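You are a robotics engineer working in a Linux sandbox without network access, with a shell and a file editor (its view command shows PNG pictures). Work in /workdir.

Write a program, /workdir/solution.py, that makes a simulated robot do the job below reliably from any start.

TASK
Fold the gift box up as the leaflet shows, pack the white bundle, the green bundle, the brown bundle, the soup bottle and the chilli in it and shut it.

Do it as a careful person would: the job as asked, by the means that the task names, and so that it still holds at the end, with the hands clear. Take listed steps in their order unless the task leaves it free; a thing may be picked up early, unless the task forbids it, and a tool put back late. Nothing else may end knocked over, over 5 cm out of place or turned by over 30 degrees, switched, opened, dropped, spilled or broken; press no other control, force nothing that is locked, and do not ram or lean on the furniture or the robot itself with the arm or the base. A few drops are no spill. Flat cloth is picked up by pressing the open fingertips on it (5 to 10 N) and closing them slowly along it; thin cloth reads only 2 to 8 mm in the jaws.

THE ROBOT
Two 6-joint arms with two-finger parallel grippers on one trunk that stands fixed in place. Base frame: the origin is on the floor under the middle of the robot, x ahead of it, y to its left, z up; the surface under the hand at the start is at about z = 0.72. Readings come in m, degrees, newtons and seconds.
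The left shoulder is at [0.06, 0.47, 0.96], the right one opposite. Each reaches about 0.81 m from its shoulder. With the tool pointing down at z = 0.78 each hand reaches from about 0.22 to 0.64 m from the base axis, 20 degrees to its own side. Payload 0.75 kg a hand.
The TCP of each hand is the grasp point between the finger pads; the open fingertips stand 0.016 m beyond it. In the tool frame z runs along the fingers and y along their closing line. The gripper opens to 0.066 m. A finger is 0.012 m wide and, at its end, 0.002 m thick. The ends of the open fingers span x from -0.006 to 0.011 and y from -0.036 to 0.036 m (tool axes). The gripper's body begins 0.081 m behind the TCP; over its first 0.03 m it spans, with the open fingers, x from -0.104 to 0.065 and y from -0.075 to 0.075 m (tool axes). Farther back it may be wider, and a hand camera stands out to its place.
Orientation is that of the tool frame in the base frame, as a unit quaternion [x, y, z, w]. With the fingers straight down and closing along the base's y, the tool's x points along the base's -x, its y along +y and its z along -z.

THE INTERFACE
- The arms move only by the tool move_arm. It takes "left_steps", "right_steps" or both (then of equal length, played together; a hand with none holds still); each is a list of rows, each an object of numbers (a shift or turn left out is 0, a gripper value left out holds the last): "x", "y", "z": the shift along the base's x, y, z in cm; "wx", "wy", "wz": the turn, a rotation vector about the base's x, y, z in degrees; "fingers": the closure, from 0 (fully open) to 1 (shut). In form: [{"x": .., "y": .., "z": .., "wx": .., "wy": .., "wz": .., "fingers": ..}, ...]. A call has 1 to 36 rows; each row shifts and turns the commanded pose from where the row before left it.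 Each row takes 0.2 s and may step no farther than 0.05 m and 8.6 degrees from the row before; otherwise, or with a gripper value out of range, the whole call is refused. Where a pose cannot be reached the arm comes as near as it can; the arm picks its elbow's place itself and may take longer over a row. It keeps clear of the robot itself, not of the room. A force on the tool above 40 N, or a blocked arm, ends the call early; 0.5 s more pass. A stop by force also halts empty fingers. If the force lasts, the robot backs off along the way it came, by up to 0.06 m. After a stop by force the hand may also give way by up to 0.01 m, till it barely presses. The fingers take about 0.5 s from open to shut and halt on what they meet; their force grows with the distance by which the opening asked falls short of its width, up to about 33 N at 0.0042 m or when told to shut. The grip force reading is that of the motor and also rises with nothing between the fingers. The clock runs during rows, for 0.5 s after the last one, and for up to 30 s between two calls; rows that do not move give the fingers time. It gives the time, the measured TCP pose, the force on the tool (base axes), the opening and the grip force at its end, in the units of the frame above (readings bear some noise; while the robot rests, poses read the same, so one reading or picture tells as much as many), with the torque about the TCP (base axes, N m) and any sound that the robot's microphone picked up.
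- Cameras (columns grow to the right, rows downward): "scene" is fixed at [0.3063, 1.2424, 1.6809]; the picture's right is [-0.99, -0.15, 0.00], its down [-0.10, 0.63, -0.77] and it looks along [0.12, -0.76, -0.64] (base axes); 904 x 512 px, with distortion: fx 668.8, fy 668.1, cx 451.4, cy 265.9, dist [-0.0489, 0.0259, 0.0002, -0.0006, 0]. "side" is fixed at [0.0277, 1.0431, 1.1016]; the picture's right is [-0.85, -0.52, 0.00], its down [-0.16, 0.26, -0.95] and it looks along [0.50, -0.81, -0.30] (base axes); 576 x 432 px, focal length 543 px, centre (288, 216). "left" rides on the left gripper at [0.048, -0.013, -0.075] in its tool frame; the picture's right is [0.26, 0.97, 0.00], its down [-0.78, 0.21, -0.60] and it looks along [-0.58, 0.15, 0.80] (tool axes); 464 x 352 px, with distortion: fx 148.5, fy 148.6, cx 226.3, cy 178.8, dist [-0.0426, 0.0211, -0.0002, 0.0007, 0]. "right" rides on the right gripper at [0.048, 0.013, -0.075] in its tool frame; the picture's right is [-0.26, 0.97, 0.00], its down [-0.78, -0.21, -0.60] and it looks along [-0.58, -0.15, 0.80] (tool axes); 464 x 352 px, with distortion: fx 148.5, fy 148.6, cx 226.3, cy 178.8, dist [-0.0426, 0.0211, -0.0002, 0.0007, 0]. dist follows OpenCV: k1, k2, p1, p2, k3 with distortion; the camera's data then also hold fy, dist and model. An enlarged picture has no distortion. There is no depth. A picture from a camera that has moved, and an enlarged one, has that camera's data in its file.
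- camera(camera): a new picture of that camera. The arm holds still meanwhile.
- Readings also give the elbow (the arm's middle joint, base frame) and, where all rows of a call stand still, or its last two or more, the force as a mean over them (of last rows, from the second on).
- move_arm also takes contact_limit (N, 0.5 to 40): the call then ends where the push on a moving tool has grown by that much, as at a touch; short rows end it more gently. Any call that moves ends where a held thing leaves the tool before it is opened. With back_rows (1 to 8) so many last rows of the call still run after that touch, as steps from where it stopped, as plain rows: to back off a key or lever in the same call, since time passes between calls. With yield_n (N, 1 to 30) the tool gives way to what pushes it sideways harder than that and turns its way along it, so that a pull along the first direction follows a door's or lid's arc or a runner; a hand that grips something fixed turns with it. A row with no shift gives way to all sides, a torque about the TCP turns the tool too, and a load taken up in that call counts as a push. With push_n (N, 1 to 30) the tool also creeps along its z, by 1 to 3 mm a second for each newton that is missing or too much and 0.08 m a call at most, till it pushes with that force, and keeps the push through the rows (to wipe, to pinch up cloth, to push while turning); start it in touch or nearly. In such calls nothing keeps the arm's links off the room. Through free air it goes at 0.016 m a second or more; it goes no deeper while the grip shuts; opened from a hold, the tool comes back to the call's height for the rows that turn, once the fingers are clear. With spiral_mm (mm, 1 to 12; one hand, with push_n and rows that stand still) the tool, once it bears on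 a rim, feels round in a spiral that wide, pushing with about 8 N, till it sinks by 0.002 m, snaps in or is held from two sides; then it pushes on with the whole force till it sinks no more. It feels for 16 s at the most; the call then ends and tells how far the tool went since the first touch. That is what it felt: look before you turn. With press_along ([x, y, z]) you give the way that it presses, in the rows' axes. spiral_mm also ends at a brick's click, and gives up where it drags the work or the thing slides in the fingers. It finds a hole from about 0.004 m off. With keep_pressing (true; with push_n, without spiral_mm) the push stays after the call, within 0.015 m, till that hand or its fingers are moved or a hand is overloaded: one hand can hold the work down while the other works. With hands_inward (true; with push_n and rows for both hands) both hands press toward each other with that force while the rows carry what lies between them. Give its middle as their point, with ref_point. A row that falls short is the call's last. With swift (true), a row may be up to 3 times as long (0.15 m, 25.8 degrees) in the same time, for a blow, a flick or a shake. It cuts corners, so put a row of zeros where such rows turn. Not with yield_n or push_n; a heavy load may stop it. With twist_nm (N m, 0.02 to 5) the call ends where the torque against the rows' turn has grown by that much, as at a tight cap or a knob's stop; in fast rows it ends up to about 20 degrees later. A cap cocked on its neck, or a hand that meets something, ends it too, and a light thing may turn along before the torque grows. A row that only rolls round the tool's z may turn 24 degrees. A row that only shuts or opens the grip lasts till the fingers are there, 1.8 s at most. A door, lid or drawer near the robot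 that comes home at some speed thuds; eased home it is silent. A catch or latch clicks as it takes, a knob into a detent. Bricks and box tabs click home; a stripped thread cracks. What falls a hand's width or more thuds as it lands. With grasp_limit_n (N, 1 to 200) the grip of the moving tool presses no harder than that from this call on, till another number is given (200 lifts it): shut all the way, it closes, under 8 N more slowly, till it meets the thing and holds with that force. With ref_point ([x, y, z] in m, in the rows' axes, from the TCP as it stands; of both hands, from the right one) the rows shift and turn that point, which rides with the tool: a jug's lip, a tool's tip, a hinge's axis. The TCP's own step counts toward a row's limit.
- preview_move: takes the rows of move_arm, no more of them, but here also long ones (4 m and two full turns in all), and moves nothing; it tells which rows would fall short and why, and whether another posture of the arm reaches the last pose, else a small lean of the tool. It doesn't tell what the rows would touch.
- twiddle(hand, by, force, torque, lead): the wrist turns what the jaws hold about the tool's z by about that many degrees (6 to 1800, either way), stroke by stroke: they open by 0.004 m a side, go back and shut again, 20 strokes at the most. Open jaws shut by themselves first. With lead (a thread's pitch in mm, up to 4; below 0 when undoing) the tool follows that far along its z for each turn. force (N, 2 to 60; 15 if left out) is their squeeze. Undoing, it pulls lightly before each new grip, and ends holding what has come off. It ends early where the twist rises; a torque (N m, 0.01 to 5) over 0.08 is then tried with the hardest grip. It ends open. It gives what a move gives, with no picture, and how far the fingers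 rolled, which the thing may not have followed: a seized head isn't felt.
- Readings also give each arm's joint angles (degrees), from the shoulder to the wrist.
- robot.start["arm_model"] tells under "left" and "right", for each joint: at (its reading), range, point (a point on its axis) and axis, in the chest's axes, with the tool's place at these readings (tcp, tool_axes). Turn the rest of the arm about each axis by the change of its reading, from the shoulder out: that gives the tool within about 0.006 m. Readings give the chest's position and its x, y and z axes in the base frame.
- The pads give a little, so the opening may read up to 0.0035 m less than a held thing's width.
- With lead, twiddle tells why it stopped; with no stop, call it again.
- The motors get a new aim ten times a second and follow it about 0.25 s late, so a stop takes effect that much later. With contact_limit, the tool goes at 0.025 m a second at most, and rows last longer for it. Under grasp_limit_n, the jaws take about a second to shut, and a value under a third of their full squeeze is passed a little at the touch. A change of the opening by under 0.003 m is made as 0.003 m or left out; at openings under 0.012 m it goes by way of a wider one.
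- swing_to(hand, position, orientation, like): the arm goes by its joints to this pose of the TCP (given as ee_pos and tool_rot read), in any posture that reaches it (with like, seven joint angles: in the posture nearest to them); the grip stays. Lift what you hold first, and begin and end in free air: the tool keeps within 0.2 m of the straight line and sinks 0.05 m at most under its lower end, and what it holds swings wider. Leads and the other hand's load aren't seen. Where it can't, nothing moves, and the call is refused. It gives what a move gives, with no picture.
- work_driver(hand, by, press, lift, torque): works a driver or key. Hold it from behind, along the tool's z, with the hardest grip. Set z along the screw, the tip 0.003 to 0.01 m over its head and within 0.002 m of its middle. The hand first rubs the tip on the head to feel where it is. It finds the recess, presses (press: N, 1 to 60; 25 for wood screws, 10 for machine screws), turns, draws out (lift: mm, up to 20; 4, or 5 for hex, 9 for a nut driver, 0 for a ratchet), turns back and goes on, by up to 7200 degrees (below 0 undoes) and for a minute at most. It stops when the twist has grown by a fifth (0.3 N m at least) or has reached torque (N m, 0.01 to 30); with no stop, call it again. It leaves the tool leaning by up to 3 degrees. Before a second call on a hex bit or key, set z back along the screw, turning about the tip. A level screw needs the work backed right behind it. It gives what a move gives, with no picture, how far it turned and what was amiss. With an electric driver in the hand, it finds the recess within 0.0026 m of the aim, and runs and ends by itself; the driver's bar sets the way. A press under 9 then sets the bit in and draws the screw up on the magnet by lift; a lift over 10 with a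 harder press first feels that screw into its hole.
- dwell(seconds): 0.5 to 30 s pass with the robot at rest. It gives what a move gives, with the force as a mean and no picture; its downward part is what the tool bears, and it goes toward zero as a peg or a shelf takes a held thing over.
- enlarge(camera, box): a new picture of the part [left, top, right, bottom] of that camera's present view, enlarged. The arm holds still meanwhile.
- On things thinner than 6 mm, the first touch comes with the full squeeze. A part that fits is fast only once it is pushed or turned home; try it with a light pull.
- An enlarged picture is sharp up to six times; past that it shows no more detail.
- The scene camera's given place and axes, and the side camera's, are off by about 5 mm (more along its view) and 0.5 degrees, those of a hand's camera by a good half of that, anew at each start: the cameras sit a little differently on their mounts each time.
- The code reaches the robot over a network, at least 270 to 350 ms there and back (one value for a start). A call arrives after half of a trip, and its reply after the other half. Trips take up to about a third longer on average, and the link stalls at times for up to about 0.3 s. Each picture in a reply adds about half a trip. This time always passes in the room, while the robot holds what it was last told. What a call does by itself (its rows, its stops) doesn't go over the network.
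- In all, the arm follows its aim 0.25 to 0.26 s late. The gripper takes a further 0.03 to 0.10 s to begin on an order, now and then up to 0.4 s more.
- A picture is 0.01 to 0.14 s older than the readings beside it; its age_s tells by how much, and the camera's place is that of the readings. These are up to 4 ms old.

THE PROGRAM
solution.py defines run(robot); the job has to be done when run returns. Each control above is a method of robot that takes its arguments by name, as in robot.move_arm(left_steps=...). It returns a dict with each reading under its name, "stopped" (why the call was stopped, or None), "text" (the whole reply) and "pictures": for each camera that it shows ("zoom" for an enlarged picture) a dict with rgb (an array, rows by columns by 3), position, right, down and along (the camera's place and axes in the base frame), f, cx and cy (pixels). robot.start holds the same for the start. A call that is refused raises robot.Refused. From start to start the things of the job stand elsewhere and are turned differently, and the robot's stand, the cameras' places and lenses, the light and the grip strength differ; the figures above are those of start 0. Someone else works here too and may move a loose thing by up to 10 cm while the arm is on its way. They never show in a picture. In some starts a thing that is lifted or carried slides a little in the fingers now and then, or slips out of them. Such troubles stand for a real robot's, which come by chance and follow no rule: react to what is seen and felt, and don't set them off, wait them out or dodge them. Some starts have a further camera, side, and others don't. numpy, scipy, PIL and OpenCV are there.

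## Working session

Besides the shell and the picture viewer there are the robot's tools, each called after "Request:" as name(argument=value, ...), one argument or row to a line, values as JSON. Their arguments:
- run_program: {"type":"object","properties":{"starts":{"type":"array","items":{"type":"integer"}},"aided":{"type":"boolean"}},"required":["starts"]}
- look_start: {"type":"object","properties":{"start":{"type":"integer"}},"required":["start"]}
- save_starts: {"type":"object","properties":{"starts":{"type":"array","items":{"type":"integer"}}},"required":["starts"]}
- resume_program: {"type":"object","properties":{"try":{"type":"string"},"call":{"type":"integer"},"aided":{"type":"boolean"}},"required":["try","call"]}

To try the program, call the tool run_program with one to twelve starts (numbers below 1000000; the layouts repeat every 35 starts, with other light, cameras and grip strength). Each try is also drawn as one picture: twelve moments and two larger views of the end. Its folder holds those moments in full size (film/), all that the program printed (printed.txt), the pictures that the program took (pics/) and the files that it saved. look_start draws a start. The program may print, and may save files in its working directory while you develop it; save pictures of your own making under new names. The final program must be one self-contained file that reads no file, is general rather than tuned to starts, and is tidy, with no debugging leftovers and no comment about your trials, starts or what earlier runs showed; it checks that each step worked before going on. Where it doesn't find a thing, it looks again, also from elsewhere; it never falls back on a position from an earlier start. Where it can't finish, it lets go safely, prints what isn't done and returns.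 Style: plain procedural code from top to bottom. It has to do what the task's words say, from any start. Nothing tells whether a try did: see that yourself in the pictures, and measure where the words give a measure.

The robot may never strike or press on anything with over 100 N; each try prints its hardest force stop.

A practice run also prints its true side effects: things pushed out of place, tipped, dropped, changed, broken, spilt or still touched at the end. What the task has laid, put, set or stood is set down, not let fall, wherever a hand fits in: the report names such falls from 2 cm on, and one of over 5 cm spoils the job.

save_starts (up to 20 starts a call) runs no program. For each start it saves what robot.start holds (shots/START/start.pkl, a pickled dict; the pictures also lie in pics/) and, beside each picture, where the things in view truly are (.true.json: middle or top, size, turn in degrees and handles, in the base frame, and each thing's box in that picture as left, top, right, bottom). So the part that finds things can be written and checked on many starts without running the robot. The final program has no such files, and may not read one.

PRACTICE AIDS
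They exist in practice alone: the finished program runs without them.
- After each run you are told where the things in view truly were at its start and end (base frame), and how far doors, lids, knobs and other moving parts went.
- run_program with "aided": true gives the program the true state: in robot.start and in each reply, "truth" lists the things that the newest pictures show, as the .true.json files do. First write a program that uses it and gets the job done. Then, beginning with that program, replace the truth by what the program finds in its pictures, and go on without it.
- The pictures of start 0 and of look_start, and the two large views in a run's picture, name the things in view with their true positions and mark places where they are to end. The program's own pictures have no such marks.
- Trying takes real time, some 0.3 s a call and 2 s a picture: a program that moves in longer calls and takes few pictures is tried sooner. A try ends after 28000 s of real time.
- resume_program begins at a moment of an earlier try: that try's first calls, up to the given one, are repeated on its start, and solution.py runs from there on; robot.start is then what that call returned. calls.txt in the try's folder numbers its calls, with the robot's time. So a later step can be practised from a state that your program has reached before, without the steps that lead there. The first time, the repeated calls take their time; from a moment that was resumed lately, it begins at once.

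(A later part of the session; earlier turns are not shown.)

```bash
cd /workdir && sed -n 1,420p solution.py
```

```text
"""Fold the gift box, pack the five things in it and shut it.

Lengths are in mm, angles in degrees and forces in N. The table frame is the base frame with z = 0
on the table. The box frame lies under the middle of the box's floor, with u along the front wall
and v toward the lid. Card springs back, so every crease is first folded well past its final angle.
"""
import itertools
import re

import cv2
import numpy as np
from scipy.optimize import least_squares
from scipy.spatial.transform import Rotation

# What is known so far:
#   robot, reply    the robot and its last readings
#   left, right     each arm's goal, command, load, opening and measured errors
#   box             the box's x, y and yaw, and the angle of each panel that has been folded
#   fixed, loose    the panels that are locked at their angles, and those whose angles are only guessed
#   things, packed  where each thing lies (x, y, yaw), and which are in the box
#   rounds          the sights of the flat blank from which the arms' errors were learnt
#   clicks, searches, standoff   clicks heard, searches for a thing so far, extra distance from the trunk
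state = {}


class Trouble(Exception):
    """A step did not work."""


def require(condition, complaint):
    if not condition:
        raise Trouble(complaint)


# ---------------------------------------------------------------------------------------- geometry

UP = np.array([0.0, 0.0, 1.0])
DOWN = np.diag([-1.0, 1.0, -1.0])


def rx(angle):
    c, s = np.cos(np.radians(angle)), np.sin(np.radians(angle))
    return np.array([[1, 0, 0], [0, c, -s], [0, s, c]])


def ry(angle):
    c, s = np.cos(np.radians(angle)), np.sin(np.radians(angle))
    return np.array([[c, 0, s], [0, 1, 0], [-s, 0, c]])


def rz(angle):
    c, s = np.cos(np.radians(angle)), np.sin(np.radians(angle))
    return np.array([[c, -s, 0], [s, c, 0], [0, 0, 1]])


def matrix(turn):
    return Rotation.from_rotvec(np.radians(turn)).as_matrix()


def turn_of(R):
    return Rotation.from_matrix(R).as_rotvec(degrees=True)


def length(vector):
    return np.linalg.norm(vector, axis=-1)


def pointing(heading, lean_u=0, lean_v=0):
    """Fingers down and closing along v, then turned by heading, the wrist leaning toward u and v."""
    return matrix([-lean_v, lean_u, 0]) @ rz(heading) @ DOWN


def box_frame():
    box = state["box"]
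    return rz(box["yaw"]), np.array([box["x"], box["y"], 0])


def in_box_frame(point):
    axes, origin = box_frame()
    return (point - origin) @ axes


# -------------------------------------------------------------------------------------------- arms

HANDS = {"left": -1, "right": 1}
TABLE_HEIGHT = 720
UPPER_ARM, FOREARM, HAND, ELBOW_KINK = 305.85, 300.0, 199.7, 11.227
LIMITS = np.array([[-175, 175], [-104, 70], [2, 178], [-175, 175], [-105, 126], [-175, 175]])
STIFFNESS = np.array([43, 265, 227, 78, 37, 10.4]) * 1000  # N mm per radian
TIP = np.array([3.0, 0.0, 16.0])  # the point between the fingertips, from the TCP
OPEN = 66
FULL_GRIP = 200
ROW_AXES = ("x", "y", "z", "wx", "wy", "wz")
# Corners of the gripper's body and of its cameras, from the tip, in tool axes.
HULL = np.array([(x, side * y, z) for side in (-1, 1) for x, y, z in (
    (22, 75, -97), (-22, 75, -97), (22, 75, -130), (-22, 75, -130),
    (65, 22, -91), (-104, 25, -97), (-120, 25, -130))])


def shoulder(hand):
    return np.array([60.0, -470.0 * HANDS[hand], 960.0 - TABLE_HEIGHT])


def forward(hand, q):
    """The TCP's place, the tool's axes and the Jacobian at the joint angles q."""
    s = HANDS[hand]
    R1 = rz(s * q[0])
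    R3 = R1 @ ry(q[1] + q[2] - 90)
    R4 = R3 @ rx(s * q[3])
    R = R4 @ ry(q[4]) @ rx(s * q[5]) @ ry(90)
    base = shoulder(hand)
    elbow = base + R1 @ ry(q[1] + ELBOW_KINK) @ UP * UPPER_ARM
    wrist = elbow + R3[:, 0] * FOREARM
    p = wrist + R[:, 2] * HAND
    axes = np.array([s * UP, R1[:, 1], R1[:, 1], s * R3[:, 0], R4[:, 1], s * R[:, 2]])
    pivots = np.array([base, base, elbow, wrist, wrist, wrist])
    return p, R, np.r_[np.cross(axes, p - pivots).T, axes.T]


def inverse(hand, p, R):
    """The joint angles for a pose of the TCP, or None if it is too far."""
    s = HANDS[hand]
    wrist = p - HAND * R[:, 2] - shoulder(hand)
    c = (wrist @ wrist - UPPER_ARM ** 2 - FOREARM ** 2) / (2 * UPPER_ARM * FOREARM)
    if abs(c) > 1:
        return None
    inward = np.arctan2(FOREARM * np.sqrt(1 - c * c), UPPER_ARM + FOREARM * c)
    q1 = np.degrees(np.arctan2(wrist[1], wrist[0]))
    q2 = np.degrees(np.arctan2(length(wrist[:2]), wrist[2]) - inward) - ELBOW_KINK
    q3 = np.degrees(np.arccos(c)) + ELBOW_KINK
    M = (rz(q1) @ ry(q2 + q3 - 90)).T @ R @ ry(-90)
    q4, q5, q6 = np.degrees([np.arctan2(M[1, 0], -M[2, 0]), np.arccos(np.clip(M[0, 0], -1, 1)),
                             np.arctan2(M[0, 1], M[0, 2])])
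    return np.array([s * q1, q2, q3, s * q4, q5, s * q6])


def levers(hand, q):
    """The level distances (m) from each joint's axis to the TCP and to the wrist."""
    _, R, J = forward(hand, q)
    return J[2] / 1000, (J[2] - HAND * np.cross(J[3:].T, R[:, 2])[:, 2]) / 1000


def misreading(hand, q, errors):
    """How far the joints truly lie from their readings: fixed offsets, and flex under the weight."""
    tool, wrist = levers(hand, q)
    return errors[:6] + np.r_[0, errors[6:10] * [wrist[1], wrist[2], tool[3], tool[4]], 0]


def lead(hand, q, load):
    """How far the command must lead each joint to bear the weight and a load, and its friction."""
    tool, wrist = levers(hand, q)
    _, R, J = forward(hand, q)
    torque = J.T @ np.r_[load[:3], load[3:] + np.cross(R @ TIP, load[:3])]
    sag = [0, 2.7 * wrist[1], 2.37 * wrist[2] - 0.56 * tool[2], 2.9 * tool[3], 4.5 * tool[4], 0]
    give = np.degrees(torque / STIFFNESS)
    friction = [0.34, max(0.15, abs(1.55 * wrist[1] + 0.5 * give[1])),
                0.19 + abs(0.87 * wrist[2] + 0.45 * give[2]), 0.16, 0.09, 0.32]
    return sag + give, np.array(friction)


def joints(hand):
    """The joint readings, refined with the TCP's finer reading."""
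    reply = state["reply"]
    q = np.delete(reply[hand + "_joint angles"], 2).astype(float)
    p, _, J = forward(hand, q)
    miss = np.array(reply[hand + "_ee_pos"]) * 1000 - TABLE_HEIGHT * UP - p
    q[:3] += np.degrees(np.linalg.lstsq(J[:3, :3], miss, rcond=0.05)[0])
    return q


def opening(hand):
    return state["reply"][hand + "_gripper_width"] * 1000


def tip_pose(hand, q):
    """Where the tip truly is when the joints read q."""
    p, R, _ = forward(hand, q + misreading(hand, q, state[hand]["errors"]))
    return p + R @ TIP, R


def finger(hand, y=0):
    """The point y along the closing line from the tip, in the box frame."""
    p, R = tip_pose(hand, joints(hand))
    return in_box_frame(p + R[:, 1] * y)


def solve(hand, p, R):
    """The readings at which the tip truly has this pose, or None."""
    q = inverse(hand, p - R @ TIP, R)
    if q is None:
        return None
    errors = state[hand]["errors"]
    q = q - misreading(hand, q - misreading(hand, q, errors), errors)
    within = (q > LIMITS[:, 0] + 1.5).all() and (q < LIMITS[:, 1] - 1.5).all()
    return q if within and q[2] > 20 and q[4] > 7 else None


def solve_nearly(hand, p, R):
    """The same, but with the wrist leaning a little toward the shoulder where that is needed."""
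    axis = np.cross(UP, shoulder(hand) - p)
    answers = (solve(hand, p, matrix(lean * axis / length(axis)) @ R) for lean in range(7))
    return next((q for q in answers if q is not None), None)


def over(point, R, width=None, y=0, push=(0, 0, 0)):
    """An aim in the table frame for the point y along the closing line, pushing there with a force."""
    arm = R[:, 1] * y
    return dict(p=point - arm, R=R, width=width, load=np.r_[push, np.cross(arm, push)])


def at(point, R, width=None, y=0, push=(0, 0, 0)):
    """The same in the box frame."""
    axes, origin = box_frame()
    return over(origin + axes @ point, axes @ R, width, y, axes @ push)


def send(hand, rows, **options):
    try:
        state["reply"] = state["robot"].move_arm(**{hand + "_steps": rows}, **options)
    except state["robot"].Refused:
        start_afresh(hand)
        raise
    state["clicks"] += state["reply"]["text"].count("click")
    return state["reply"]


def wait(seconds):
    state["reply"] = state["robot"].dwell(seconds=seconds)
    state["clicks"] += state["reply"]["text"].count("click")


def start_afresh(hand):
    """Take the arm as it stands, as the robot does after a stop."""
    q = joints(hand)
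    load = np.zeros(6)
    state[hand].update(goal=q, command=q + 0.8 * lead(hand, q, load)[0], load=load, moves=0)


def back_off(hand, rows, report):
    """After a stop, get clear of the other arm or the trunk: the robot allows no move that near them."""
    if "other arm" in report:
        send(hand, [{axis: -row[axis] for axis in ROW_AXES} for row in rows[:-5:-1]])
    elif "robot's body" in report:
        send(hand, [{"x": 1.5}])
        state["standoff"] = min(state["standoff"] + 8, 16)
    start_afresh(hand)


def play(hand, path, free):
    """Drive through a path of (joints, load, width). A move through free air also learns its miss."""
    arm = state[hand]
    last = joints(hand) if free and not arm["load"].any() else arm["goal"]
    ahead, friction = lead(hand, last, arm["load"])
    side = np.clip((arm["command"] - last - ahead) / friction, -1, 1)
    p, R, _ = forward(hand, arm["command"])
    path = [(last, arm["load"], arm["width"])] + path
    rows, reached = [], []
    for i, (q, load, width) in enumerate(path):
        ahead, friction = lead(hand, q, load)
        side = np.clip(side + (path[max(i, 1)][0] - path[max(i, 1) - 1][0]) / 0.02, -1, 1)
        command = np.clip(q + ahead + side * friction, LIMITS[:, 0] + 0.5, LIMITS[:, 1] - 0.5)
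        next_p, next_R, _ = forward(hand, command)
        step = np.r_[(next_p - p) / 10, turn_of(next_R @ R.T)]
        parts = int(max(length(step[:3]) / 4.9, length(step[3:]) / 8.5)) + 1
        row = dict(zip(ROW_AXES, map(float, step / parts)))
        if width != arm["width"]:
            row["fingers"] = float(np.clip(1 - width / OPEN, 0, 1))
        rows += [row] * parts
        reached += [i] * parts
        p, R = next_p, next_R
        arm.update(command=command, goal=q, load=load, width=width)
    for first in range(0, len(rows), 36):
        reply = send(hand, rows[first:first + 36])
        if reply["stopped"] or "out of reach" in reply["text"]:
            number = re.search(r"row (\d+)", reply["text"])
            done = min(first + (int(number.group(1)) if number else 36), len(rows) - 1)
            back_off(hand, rows[:done], reply["text"])
            if free and not reply["stopped"] and length(forward(hand, arm["goal"])[0] - p) < 25:
                return
            require("left the tool" in reply["text"], f"the {hand} arm was stopped on its way")
            arm["width"] = None
            return play(hand, path[reached[done]:], free)
    if free and not arm["load"].any():
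        arm["command"] = command + (joints(hand) - q) * (0.35 if arm["moves"] > 1 else 0.8)
        arm["moves"] += 1


def straight_path(hand, q, load, width, aims, step, turn):
    """The path from the joints q through the aims, in steps of at most step and turn, or None."""
    p, R = tip_pose(hand, q)
    path = []
    for aim in aims:
        shift, spin, more = aim["p"] - p, turn_of(aim["R"] @ R.T), aim["load"] - load
        wider = 0 if aim["width"] is None else aim["width"] - width
        count = int(np.ceil(max(1, length(shift) / step, length(spin) / turn, length(more[:3]) / 10)))
        for t in np.arange(1, count + 1) / count:
            before, q = q, solve_nearly(hand, p + shift * t, matrix(spin * t) @ R)
            if q is None or np.abs(q - before).max() > 90:
                return None
            path.append((q, load + more * t, width + wider * t))
        p, R, load, width = aim["p"], aim["R"], aim["load"], width + wider
    return path


def move(hand, *aims, step=30, turn=6, free=True):
    arm = state[hand]
    path = straight_path(hand, arm["goal"], arm["load"], arm["width"], aims, step, turn)
    require(path, f"the {hand} arm cannot reach where it has to go")
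    play(hand, path, free)


def work(hand, *aims, step=30, turn=6):
    """A move in touch with something."""
    move(hand, *aims, step=step, turn=turn, free=False)


def swing(hand, aim):
    """Go through free air by the joints."""
    arm = state[hand]
    q = solve_nearly(hand, aim["p"], aim["R"])
    require(q is not None, f"the {hand} arm cannot reach where it has to go")
    way = q - arm["goal"]
    count = int(max(np.abs(way) @ [1.6, 1.6, 1.2, 0.5, 0.5, 0.5], np.abs(way).max()) / 7) + 1
    width = arm["width"] if aim["width"] is None else aim["width"]
    play(hand, [(arm["goal"] + way * (i + 1) / count, np.zeros(6), width) for i in range(count)], True)


def grip(hand, width, force=FULL_GRIP):
    send(hand, [{"fingers": float(np.clip(1 - width / OPEN, 0, 1))}], grasp_limit_n=force)
    state[hand]["width"] = width


def press(hand, force, y=0):
    """Press down where the hand stands."""
    state[hand]["goal"] = joints(hand)
    R = box_frame()[0].T @ tip_pose(hand, joints(hand))[1]
    work(hand, at(finger(hand, y) - UP, R, y=y, push=-force * UP))


def rise(hand, height, width=None):
    """Stop pushing and go straight up."""
    p, R = tip_pose(hand, state[hand]["goal"])
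    move(hand, over(p, R), over([p[0], p[1], max(height, p[2])], R, width))


def rest(hand):
    swing(hand, over((360, 30 - 330 * HANDS[hand], 170), pointing(45 * HANDS[hand])))


# ----------------------------------------------------------------------------------- the box's card

HALF_CARD = 1.5
TABLE_EDGE = 270  # the table begins at this x at the latest
POSE = ("x", "y", "yaw")


def cut_panels():
    """Each panel of the flat blank: its parent, a point and the axis of its crease, its outline."""
    def whole(half):
        return half + [(-u, v) for u, v in half[::-1]]

    def quarter(points, s, t=1):
        return [(s * u, t * v) for u, v in points][::s * t]

    panels = {
        "floor": (None, (0, 0), (1, 0), whole([(101.5, -81.5), (101.5, 81.5)])),
        "front": ("floor", (0, -81.5), (-1, 0), whole([(104, -134.7), (104, -88), (101.5, -81.5)])),
        "top": ("front", (0, -134.7), (-1, 0), whole([(99.3, -141.5), (99.3, -134.7)])),
        "inner": ("top", (0, -141.5), (-1, 0), whole([(38.5, -193.3), (40, -196.3), (72, -196.3),
                                                      (73.5, -193.3), (96.3, -193.3), (99.3, -141.5)])),
        "back": ("floor", (0, 81.5), (1, 0), whole([(101.6, 81.5), (101.6, 134.7)])),
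        "lid": ("back", (0, 134.7), (1, 0), whole([(97, 134.7), (97, 287.8)])),
        "flap": ("lid", (0, 287.8), (1, 0), whole([(92.5, 287.8), (80.7, 333)])),
    }
    side = [(101.5, -78.2), (155, -78.2), (155, 78.2), (101.5, 78.2)]
    ear = [(105.3, 78.2), (153.2, 78.2), (153.2, 119), (143, 138.7), (105.3, 138.7)]
    wing = [(97, 141), (106, 142.5), (114, 147.5), (123, 157), (133, 171.5), (142.5, 190),
            (142.5, 264), (97, 282.5)]
    for end, s in (("far", 1), ("near", -1)):
        panels[end + " side"] = ("floor", (s * 101.5, 0), (0, -s), quarter(side, s))
        panels[end + " back ear"] = (end + " side", (s * 102, 78.2), (1, 0), quarter(ear, s))
        panels[end + " front ear"] = (end + " side", (s * 102, -78.2), (-1, 0), quarter(ear, s, -1))
        panels[end + " wing"] = ("lid", (s * 97, 0), (0, -s), quarter(wing, s))
    return {name: dict(parent=parent, hinge=np.r_[hinge, 0.0], axis=np.r_[axis, 0.0], outline=np.array(outline))
            for name, (parent, hinge, axis, outline) in panels.items()}


def mark_rims(panels):
    """Points every 5 mm round each panel: the panel's number, the point and the way out of it."""
    marks = []
    for number, panel in enumerate(panels.values()):
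        for a, b in zip(panel["outline"], np.roll(panel["outline"], -1, 0)):
            count = int(length(b - a) / 5)
            du, dv = (b - a) / length(b - a)
            marks += [(number, *(a + (b - a) * (i + 0.5) / count), 0, dv, -du, 0) for i in range(count)]
    marks = np.array(marks)
    return marks[:, 0].astype(int), marks[:, 1:4], marks[:, 4:7]


PANELS = cut_panels()
RIM_PANEL, RIM_POINT, RIM_OUTWARD = mark_rims(PANELS)


def panel_frames(box):
    """The turn and shift that take each panel from the flat blank to the table frame."""
    frames = {"floor": (rz(box["yaw"]), np.array([box["x"], box["y"], HALF_CARD]))}
    for name, panel in list(PANELS.items())[1:]:
        R, shift = frames[panel["parent"]]
        fold = matrix(panel["axis"] * box.get(name, 0))
        frames[name] = (R @ fold, shift + R @ (panel["hinge"] - fold @ panel["hinge"]))
    return frames


def rims(box):
    """The rim points in the table frame, with their ways outward and their panels' normals."""
    R, shift = (np.array(part)[RIM_PANEL] for part in zip(*panel_frames(box).values()))
    return np.einsum("nij,nj->ni", R, RIM_POINT) + shift, np.einsum("nij,nj->ni", R, RIM_OUTWARD), R[:, :, 2]


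# ----------------------------------------------------------------------------------------- pictures
```

```bash
cd /workdir && sed -n 420,830p solution.py
```

```text
# ----------------------------------------------------------------------------------------- pictures

def note_mount(hand, picture):
    """Where the hand's camera is said to sit on the tool."""
    p, R, _ = forward(hand, joints(hand))
    place = np.array(picture["position"]) * 1000 - TABLE_HEIGHT * UP
    state[hand]["mount"] = R.T @ (place - p), R.T @ np.c_[picture["right"], picture["down"], picture["along"]]


def placed(view, errors):
    """The view with its camera where it truly was, given the errors of the arm and the mount."""
    hand, q = view["hand"], view["joints"]
    p, R, _ = forward(hand, q + misreading(hand, q, errors))
    offset, axes = state[hand]["mount"]
    return dict(view, place=p + R @ (offset + errors[10:13]), axes=R @ matrix(errors[13:16]) @ axes)


def take_view(hand):
    wait(0.5)
    picture = state["robot"].camera(camera=hand)["pictures"][hand]
    if "mount" not in state[hand]:
        note_mount(hand, picture)
    view = dict(hand=hand, joints=joints(hand), rgb=np.asarray(picture["rgb"]),
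                focus=np.array([picture["f"], picture.get("fy", picture["f"])]),
                centre=np.array([picture["cx"], picture["cy"]]), dist=picture.get("dist", np.zeros(5)))
    return placed(view, state[hand]["errors"])


def project(view, points):
    """The pixels of points in the table frame; what is far out of sight lands outside the picture."""
    rays = (points - view["place"]) @ view["axes"]
    depth = np.maximum(rays[..., 2], length(rays[..., :2]) / 2.4)
    x, y = rays[..., 0] / depth, rays[..., 1] / depth
    k1, k2, p1, p2, k3 = view["dist"]
    r = x * x + y * y
    gain = 1 + r * (k1 + r * (k2 + r * k3))
    bent = [x * gain + 2 * p1 * x * y + p2 * (r + 2 * x * x), y * gain + p1 * (r + 2 * y * y) + 2 * p2 * x * y]
    return np.stack(bent, -1) * view["focus"] + view["centre"]


def cast_on_table(view, points):
    """The spots (x, y) of the table that the view shows behind these points."""
    rays = points - view["place"]
    return (view["place"] - rays * view["place"][2] / np.minimum(rays[:, 2:], -1))[:, :2]


def sample(image, pixels):
    pixels = np.asarray(pixels, np.float32) - 0.5
    return cv2.remap(image, pixels[..., 0], pixels[..., 1], cv2.INTER_LINEAR)


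def yellowness(view):
    """Card is yellower than the table, which may glare. Also gives where it is light enough to tell."""
    rgb = cv2.GaussianBlur(view["rgb"].astype(np.float32), (0, 0), 0.7)
    light = rgb.mean(2)
    usable = cv2.medianBlur(light, 5) > 0.4 * np.percentile(light, 85)
    yellow = np.log((rgb[..., 0] + 0.5 * rgb[..., 1] + 10) / (1.5 * rgb[..., 2] + 10))
    yellow -= 0.15 * np.clip((rgb[..., 2] - 232) / 20, 0, 1)
    return yellow, cv2.erode(usable.astype(np.float32), np.ones((3, 3)))


def cover(box, shape, to_pixels):
    """The pixels that the card covers."""
    mask = np.zeros(shape, np.uint8)
    pixels = np.round((to_pixels(rims(box)[0]) - 0.5) * 16).astype(np.int32)
    for number in range(len(PANELS)):
        cv2.fillPoly(mask, [pixels[RIM_PANEL == number]], 1, shift=4)
    return cv2.morphologyEx(mask, cv2.MORPH_CLOSE, np.ones((3, 3))).astype(np.float32)


def fit_outline(model, spread, reaches):
    """Fit the card's outline to a picture. model(x) gives the view and the box for the unknowns x.

    spread is how far each unknown may be off and reaches how many pixels each round searches.
    Gives x, its information matrix, how many points met an edge and their share of those in sight.
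    That share leaves out loose panels, whose angles are only guessed, and what may overhang the table.
    """
    x = np.zeros(len(spread))
    prior = np.diag(1 / np.array(spread, float) ** 2)
    yellow, usable = yellowness(model(x)[0])
    for reach in reaches:
        view, box = model(x)
        points, outward, normal = rims(box)
        middle = project(view, points)
        along = project(view, points + 0.1 * np.cross(normal, outward)) - middle
        across = np.c_[along[:, 1], -along[:, 0]] / (length(along)[:, None] + 1e-9)
        across *= np.sign(((project(view, points + 0.1 * outward) - middle) * across).sum(1))[:, None]
        face = np.sign(((project(view, points + 0.1 * normal) - middle) * across).sum(1))[:, None]

        def edge(x):
            view, box = model(x)
            points, _, normal = rims(box)
            return project(view, points + HALF_CARD * face * normal)

        def lines(offsets):
            return pixels[:, None] + np.array(offsets)[:, None] * across[:, None]

        pixels = edge(x)
        covered = cover(box, yellow.shape, lambda points: project(view, points))
        on_outline = sample(covered, lines([2, 4])).max(1) < 0.5
        in_sight = on_outline & (sample(usable, lines([-2, 2])).min(1) > 0.99)
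        offsets = np.arange(-reach, reach + 0.1, 0.5)
        inner, outer = lines(offsets - 1.5), lines(offsets + 1.5)
        clear = in_sight[:, None] & (np.minimum(sample(usable, inner), sample(usable, outer)) > 0.99)
        strength = (np.clip(sample(yellow, inner) - sample(yellow, outer) - 0.04, 0, 0.2) * clear / 0.1) ** 2
        J = np.stack([((edge(x + 0.01 * e) - pixels) * across).sum(1) / 0.01 for e in np.eye(len(x))], 1)
        dx = np.zeros(len(x))
        for blur in np.geomspace(0.6 * reach, max(1.2, reach / 6), 12):
            pull = strength * np.exp(-0.5 * ((offsets - (J @ dx)[:, None]) / blur) ** 2)
            total = pull.sum(1)
            weight = total / (total + 0.5) / max(1, blur / 3) ** 2
            information = J.T @ (J * weight[:, None]) + prior
            dx = np.linalg.solve(information, J.T @ (weight * (pull @ offsets) / (total + 1e-9)) - prior @ x)
        x = x + dx
    met, firm = total > 0.2, np.array([name not in state["loose"] for name in PANELS])[RIM_PANEL]
    firm &= met | (cast_on_table(view, points)[:, 0] > TABLE_EDGE)
    return x, information, met.sum(), (met & firm).sum() / max(1, (in_sight & firm).sum())


def table_grid(low, high, step, height=0):
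    """Points over the table; x goes along the columns and y along the rows."""
    x, y = np.meshgrid(np.arange(low[0], high[0], step), np.arange(low[1], high[1], step))
    return np.stack([x, y, np.full(x.shape, height)], -1).astype(float)


def search_box(view, box):
    """The place and turn at which the box's outline matches the view best, anywhere within reach."""
    step, half = 4, 110
    grid = table_grid((100, -400), (750, 800), step)
    pixels = project(view, grid)
    yellow, usable = (sample(image, pixels) for image in yellowness(view))
    usable = (usable > 0.99).astype(np.float32)
    around = cv2.GaussianBlur(yellow * usable, (0, 0), 3) / (cv2.GaussianBlur(usable, (0, 0), 3) + 1e-6)
    contrast = np.clip(yellow - around, -0.03, 0.03) * usable
    within_reach = (np.abs(grid[..., :2] - [400, 140]) < [180, 350]).all(-1)

    def to_cells(points):
        return (cast_on_table(view, points) - [box["x"], box["y"]]) / step + half + 0.5

    found = []
    for yaw in range(-60, 61, 2):
        shape = cover(dict(box, yaw=yaw), (2 * half + 1,) * 2, to_cells)
        shape -= cv2.GaussianBlur(shape, (0, 0), 3)
        match = cv2.filter2D(contrast, -1, shape, borderType=cv2.BORDER_CONSTANT) * within_reach
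        found.append((match.max(), yaw, *grid[np.unravel_index(match.argmax(), match.shape)][:2]))
    _, yaw, x, y = max(found)
    return dict(box, x=x, y=y, yaw=yaw)


def fit_box(view, box, reaches, least=20):
    """The box's pose and the angles of its folded panels as the view shows them, or None."""
    names = [name for name in box if name in PANELS and name not in state["fixed"]]
    spread = dict(x=10, y=10, yaw=3, **{name: 5 for name in names})

    def model(x):
        return view, dict(box, **{name: box[name] + change for name, change in zip(spread, x)})

    x, _, count, share = fit_outline(model, list(spread.values()), reaches)
    return model(x)[1] if count > least and share > 0.75 else None


def find_box(view):
    return fit_box(view, search_box(view, state["box"]), (8, 5, 3), 50)


def see_box(hand, reaches=(12, 5, 3)):
    """Measure the box from where the hand is, else from higher up. Gives the view from where it is."""
    view = take_view(hand)
    box = fit_box(view, state["box"], reaches) or find_box(view)
    if box is None:
        p, R = tip_pose(hand, state[hand]["goal"])
        rise(hand, 150)
        for spot in ((380, 100), (420, 0), (350, -50)):
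            swing(hand, over((spot[0], spot[1] - 110 * HANDS[hand], 280), pointing(0)))
            box = find_box(take_view(hand))
            if box:
                break
        require(box, "the box can't be seen")
        swing(hand, over((p[0], p[1], max(p[2], 150)), R))
    state["box"] = box
    return view


def hover(hand, point, R, width=None, y=0):
    """Go to a point above the box and look, until the box is found to have stayed where it was."""
    for _ in range(4):
        aim = at(point, R, width, y)
        swing(hand, aim)
        see_box(hand)
        if length(at(point, R, width, y)["p"] - aim["p"]) < 8:
            return
    raise Trouble("the box does not stay in one place")


# -------------------------------------------------------------------------------------- calibration

# How far the errors of an arm may go: joint offsets, flex, the camera's shift and the camera's turn.
ERROR_SPREAD = np.array([1, 1, 1, 3, 3, 4, 2, 2, 4, 4, 3, 3, 3, 0.3, 0.3, 0.3])

# Where the hands look from (x, y, z, heading, leans): first from high up, then as they will work.
FAR_STANDS = {
    "left": [(340, 250, 260, 0, 0, 0), (400, 180, 200, -90, 0, 15), (340, 330, 180, -140, 0, -10),
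             (400, 300, 160, -30, -20, 0), (330, 200, 170, 20, 15, 20), (400, 230, 200, 80, -10, -15)],
    "right": [(330, 0, 250, 0, 0, -25), (400, -10, 200, -35, -15, -30), (320, 40, 150, 30, 10, -30),
              (400, 40, 220, 90, -10, -35), (330, 30, 260, 130, 0, -25), (330, 30, 150, 165, 0, -10)],
}
NEAR_STANDS = {
    "left": [(490, 180, 120, -150, 0, 0), (490, 130, 90, -90, 0, 0), (300, 80, 110, -90, 0, 0),
             (350, 150, 120, -45, 20, -15), (400, 230, 110, 0, 0, 0), (400, 200, 110, 0, 0, 40),
             (400, 0, 100, 0, 0, 30), (450, 60, 140, 0, -25, 0), (330, -50, 120, 80, -20, 12),
             (380, 30, 110, 90, 0, 28), (300, 120, 120, 90, 0, 10), (470, 130, 120, 90, 0, 10)],
    "right": [(330, -20, 110, 150, 0, 0), (400, -40, 130, 90, 0, -10), (460, -80, 110, 90, 0, 0),
              (310, -50, 140, 45, 20, 0), (450, 0, 130, 20, -25, -10), (400, 20, 150, 0, 0, -25),
              (440, -90, 100, 0, 0, -40), (380, -90, 110, 0, 0, 0), (330, -80, 130, -40, 0, 15),
              (300, -60, 110, -90, 0, 0), (410, 0, 110, -90, 0, -30), (400, -40, 140, -80, -20, 0)],
}


def sight_blank(view):
    """Measure the hand camera's pose against the flat blank, or None if it can't be made out."""
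    fits = []
    for box in (state["box"], search_box(view, state["box"])):
        def model(x):
            return dict(view, place=view["place"] + x[:3], axes=matrix(x[3:]) @ view["axes"]), box

        x, information, count, share = fit_outline(model, [15] * 3 + [4] * 3, (16, 8, 4, 3))
        if count > 50 and share > 0.6:
            scatter = 0.5 * np.linalg.inv(information) + np.diag([0.4] * 3 + [0.12] * 3) ** 2
            weight = np.linalg.cholesky(np.linalg.inv(scatter)).T
            fits.append(dict(model(x)[0], rgb=None, box=box, weight=weight, count=count))
    return max(fits, key=lambda fit: fit["count"], default=None)


def misfit(sight, errors, pose):
    """How far a sight is from what the arm's errors and the blank's pose (x, y, yaw) make of it."""
    box, view = sight["box"], placed(sight, errors)
    turn = rz(box["yaw"] - pose[2])
    place = turn @ (view["place"] - [pose[0], pose[1], 0]) + [box["x"], box["y"], 0]
    return np.r_[sight["place"] - place, turn_of(sight["axes"] @ (turn @ view["axes"]).T)]


def fingertip_pixels(view, errors):
    """Where the front corners of the open fingertips should show in the hand's own picture."""
    offset, axes = state[view["hand"]]["mount"]
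    mounted = dict(view, place=offset + errors[10:13], axes=matrix(errors[13:16]) @ axes)
    return project(mounted, np.array([(9.3, -OPEN / 2, 14.7), (9.3, OPEN / 2, 14.7)]))


def find_fingertips(views):
    """Where those corners do show: the fingers are what stays dark in all the views."""
    grey = np.percentile([view["rgb"].mean(2) for view in views], 80, axis=0).astype(np.float32)
    corners = []
    for inward, pixel in zip((1, -1), fingertip_pixels(views[0], np.zeros(16))):
        around = table_grid(pixel - 20, pixel + 20, 0.25)[..., :2]
        patch = sample(grey, around)
        dark = around[patch < (patch.min() + np.percentile(patch, 80)) / 2]
        corners.append(dark[(dark @ [inward, -1]).argmax()])
    return dict(views[0], rgb=None, corners=np.array(corners))


def solve_errors(rounds):
    """Fit both arms' errors to rounds of sights, the blank lying still in each. Gives the misfit."""
    def unpack(z):
        return dict(zip(HANDS, z[:32].reshape(2, 16) * ERROR_SPREAD)), z[32:].reshape(-1, 3)

    def residuals(z):
        errors, poses = unpack(z)
        tips = [fingertip_pixels(state[hand]["tips"], errors[hand]) - state[hand]["tips"]["corners"]
                for hand in HANDS]
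        seen = [sight["weight"] @ misfit(sight, errors[sight["hand"]], pose)
                for sights, pose in zip(rounds, poses) for sight in sights]
        return np.r_[z[:32], np.ravel(tips) / 0.7, np.ravel(seen)]

    guess = [state[hand]["errors"] / ERROR_SPREAD for hand in HANDS]
    guess += [[sights[-1]["box"][key] for key in POSE] for sights in rounds]
    result = least_squares(residuals, np.concatenate(guess), max_nfev=4)
    result = least_squares(residuals, result.x, loss="soft_l1", f_scale=2, max_nfev=8, ftol=1e-3)
    errors, poses = unpack(result.x)
    for hand in HANDS:
        state[hand]["errors"] = errors[hand]
    state["box"] = dict(zip(POSE, poses[-1]))
    return np.percentile(np.abs(result.fun[-6 * len(rounds[-1]):]), 90)


def learn_errors(views):
    """Fit the errors to the views twice, as the blank is made out better once they are roughly known."""
    for reach in (200, 40):
        views = [placed(view, state[view["hand"]]["errors"]) for view in views]
        sights = list(filter(None, map(sight_blank, views)))
        places = np.array([(sight["box"]["x"], sight["box"]["y"]) for sight in sights])
        sights = [sight for sight, place in zip(sights, places) if length(place - np.median(places, 0)) < reach]
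        require(sights, "the flat box can't be seen")
        left_over = solve_errors(state["rounds"] + [sights])
    enough = all(sum(sight["hand"] == hand for sight in sights) >= len(views) / 4 for hand in HANDS)
    require(enough and left_over < 3, "the flat box can't be made out")
    state["rounds"].append(sights)


def calibrate(stands):
    """Look at the flat blank from many poses and learn the arms' errors."""
    views = {hand: [] for hand in HANDS}
    for hand in HANDS:
        for stand in stands[hand]:
            swing(hand, over(stand[:3], pointing(*stand[3:]), OPEN))
            views[hand].append(take_view(hand))
        rest(hand)
        state[hand]["tips"] = find_fingertips(views[hand])
    learn_errors(views["left"] + views["right"])


# --------------------------------------------------------------------------------------- the things

def strip(first, last, inner, outer):
    """Points (as complex numbers) from first to last along a thing and from inner to outer on both sides."""
    along = first + (last - first) * (np.arange(61) + 0.5) / 61
    across = inner + (outer - inner) * (np.arange(61) * 0.382 % 1)
    return np.r_[along + 1j * across, along - 1j * across]


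def arc(first, last, inner, outer):
    """Points between two angles and two radii."""
    return (inner + (outer - inner) * (np.arange(122) * 0.382 % 1)) * 1j ** (np.linspace(first, last, 122) / 90)


def bundle(band, noodles, edge, v):
    looks = [(band, strip(-20, 20, 0, 12), 0.5), (band, strip(-20, 20, 12, 20), -1),
             (band, strip(20, 35, 0, 12), -0.5), (band, strip(-35, -20, 0, 12), -0.5),
             (noodles, strip(20, 85, 0, 12), 0.45), (noodles, strip(-85, -20, 0, 12), 0.45),
             (edge, strip(-85, 85, 0, 12), 0), (edge, strip(-85, 85, 12, 17), -1)]
    return dict(size=(170, 24), height=16, slot=(0, v), looks=looks)


# Each thing, in the order of packing: its length and width, the height at which it is seen, its place
# in the box, and its looks: a tone, points on it, and the least share of that tone (if below 0, the most).
THINGS = {
    "white bundle": bundle("red", "pale", "cream", -42),
    "green bundle": bundle("dark green", "green", "green", -13),
    "brown bundle": bundle("blue", "brown", "brown", 16),
    "soup bottle": dict(size=(94, 32), height=22, slot=(28, 51), looks=[
        ("red", strip(30, 47, 0, 9), 0.2), ("red", strip(30, 47, 9, 18), -0.3),
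        ("red", strip(52, 62, 0, 9), -0.3),
        ("dark", strip(16, 28, 0, 15), 0.25), ("dark", strip(-45, 16, 12, 16), 0.3),
        ("dark", strip(-47, -41, 0, 15), 0.15), ("dark", strip(-45, 28, 17, 22), -1),
        ("pale", strip(-40, 14, 0, 12), 0.55)]),
    "chilli": dict(size=(36, 36), height=26, slot=(-53, 51), looks=[
        ("red line", arc(0, 360, 15.5, 18.5), 0.6), ("pink", arc(0, 360, 15.5, 18.5), 0.3),
        ("pale", arc(0, 360, 9, 15), 0.7), ("red", arc(0, 360, 7, 14), -0.2),
        ("red line", arc(0, 360, 21, 26), -0.5),
        *[("red line", arc(first, first + 105, 15.5, 19), 0.2) for first in range(0, 360, 45)]]),
}
SURVEY_STANDS = [(480, -300, 210, -90, 0, -30), (520, -180, 210, -45, 21, -21), (360, -120, 210, -90, 0, -30),
                 (480, -480, 210, 0, 30, 0), (440, 0, 210, -90, 0, -30), (520, -300, 210, 45, 11, 11),
                 (380, -300, 190, 0, 25, 0), (520, -480, 210, 45, 21, 21), (440, -60, 170, 45, 0, 0)]
# What the open fingers leave of the right camera's picture, in focal lengths; the left one is its mirror.
PAST_THE_FINGERS = np.array([(-1.7, -1.3), (1.7, -1.3), (1.7, -0.37), (0.3, -0.35), (0.3, -0.2), (0.95, 1.2),
                             (-0.48, 1.2), (-0.27, -0.16), (-0.38, -0.2), (-0.92, 0.22), (-1.7, 0.39)])


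def tones(view):
    """How much each pixel has of each tone, from 0 to 1."""
    def ramp(value, none, full):
        return np.clip((value - none) / (full - none), 0, 1).astype(np.float32)

    logs = np.log(cv2.GaussianBlur(view["rgb"].astype(np.float32), (0, 0), 0.5) + 10)
    table = cover(state["box"], logs.shape[:2], lambda points: project(view, points)) < 0.5
    table[len(table) // 2:] = False
    r, g, b = np.moveaxis(logs - np.percentile(logs[table], 70, axis=0), 2, 0)
    red, green, pale = ramp(r - g, 0.35, 0.75), ramp(np.minimum(g - r, g - b), 0.06, 0.16), ramp(b, -0.85, -0.5)
    line = ramp(cv2.morphologyEx(r - g, cv2.MORPH_TOPHAT, np.ones((15, 15))), 0.03, 0.15)
    corners = PAST_THE_FINGERS * [HANDS[view["hand"]], 1] * view["focus"] + view["centre"]
    return {"red": red, "red line": np.maximum(red, line), "pink": ramp(r - g, 0.1, 0.45),
            "green": green, "dark green": green * ramp(r - b, 0.25, 0.05), "blue": ramp(b - g, 0.12, 0.35),
            "brown": ramp(r - b, 0.12, 0.3) * ramp(r - g, 0, 0.1) * ramp(b, -0.5, -0.8),
            "dark": ramp(r, -0.4, -1), "pale": pale, "cream": pale * ramp(r - b + 0.3 * r, -0.2, 0.2),
            "clear": cv2.fillPoly(np.zeros(r.shape, np.float32), [corners.astype(np.int32)], 1)}


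def match_thing(view, name, lifted=0):
    """The pose (x, y, yaw) at which the thing's looks match the view best, and each look's margin."""
    thing, low, step = THINGS[name], (190, -680), 1.5
    long, wide = thing["size"]
    grid = table_grid(low, (800, 400), step, thing["height"] + lifted)
    pixels = project(view, grid)
    flat = {tone: sample(image, pixels) for tone, image in tones(view).items()}
    flat["clear"] *= length(grid - view["place"]) < 1.8 * (view["place"][2] - grid[..., 2])

    def share_of(image, points, poses):
        spots = poses[:, :1] + 1j * poses[:, 1:2] + points * 1j ** (poses[:, 2:] / 90)
        cells = (np.stack([spots.real, spots.imag], -1) - low) / step + 0.5
        return sample(image * flat["clear"], cells).mean(1)

    def margins(poses, every=1):
        for tone, points, bound in thing["looks"]:
            share = share_of(flat[tone], points[::every], poses) / (share_of(1, points[::every], poses) + 0.01)
            yield (share if bound >= 0 else -share) - bound

    def in_sight(poses, every=1):
        return 2 * (share_of(1, strip(-long / 2, long / 2, 0, wide / 2)[::every], poses) - 0.85)

    def best_of(poses, every=1):
        scores = sum(margin + 4 * np.minimum(margin, 0) for margin in margins(poses, every))
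        return poses[[(scores + in_sight(poses, every)).argmax()]]

    tone, points, _ = thing["looks"][0]
    blobs = cv2.GaussianBlur(flat[tone] * flat["clear"], (0, 0), 9)[::3, ::3]
    strongest = np.argsort(cv2.GaussianBlur(blobs, (0, 0), 8) - blobs, axis=None)[:800]
    seeds = grid[::3, ::3].reshape(-1, 3)[strongest]
    pose = best_of(np.concatenate([seeds * [1, 1, 0] - points.mean().real * rz(yaw)[:, 0] + yaw * UP
                                   for yaw in range(0, 360, 10 if long > wide else 360)]), 7)
    for reach in (4, 3, 2, 2, 1, 1, 0.5):
        nudges = np.array(list(itertools.product((0, -reach, reach), repeat=3)))
```

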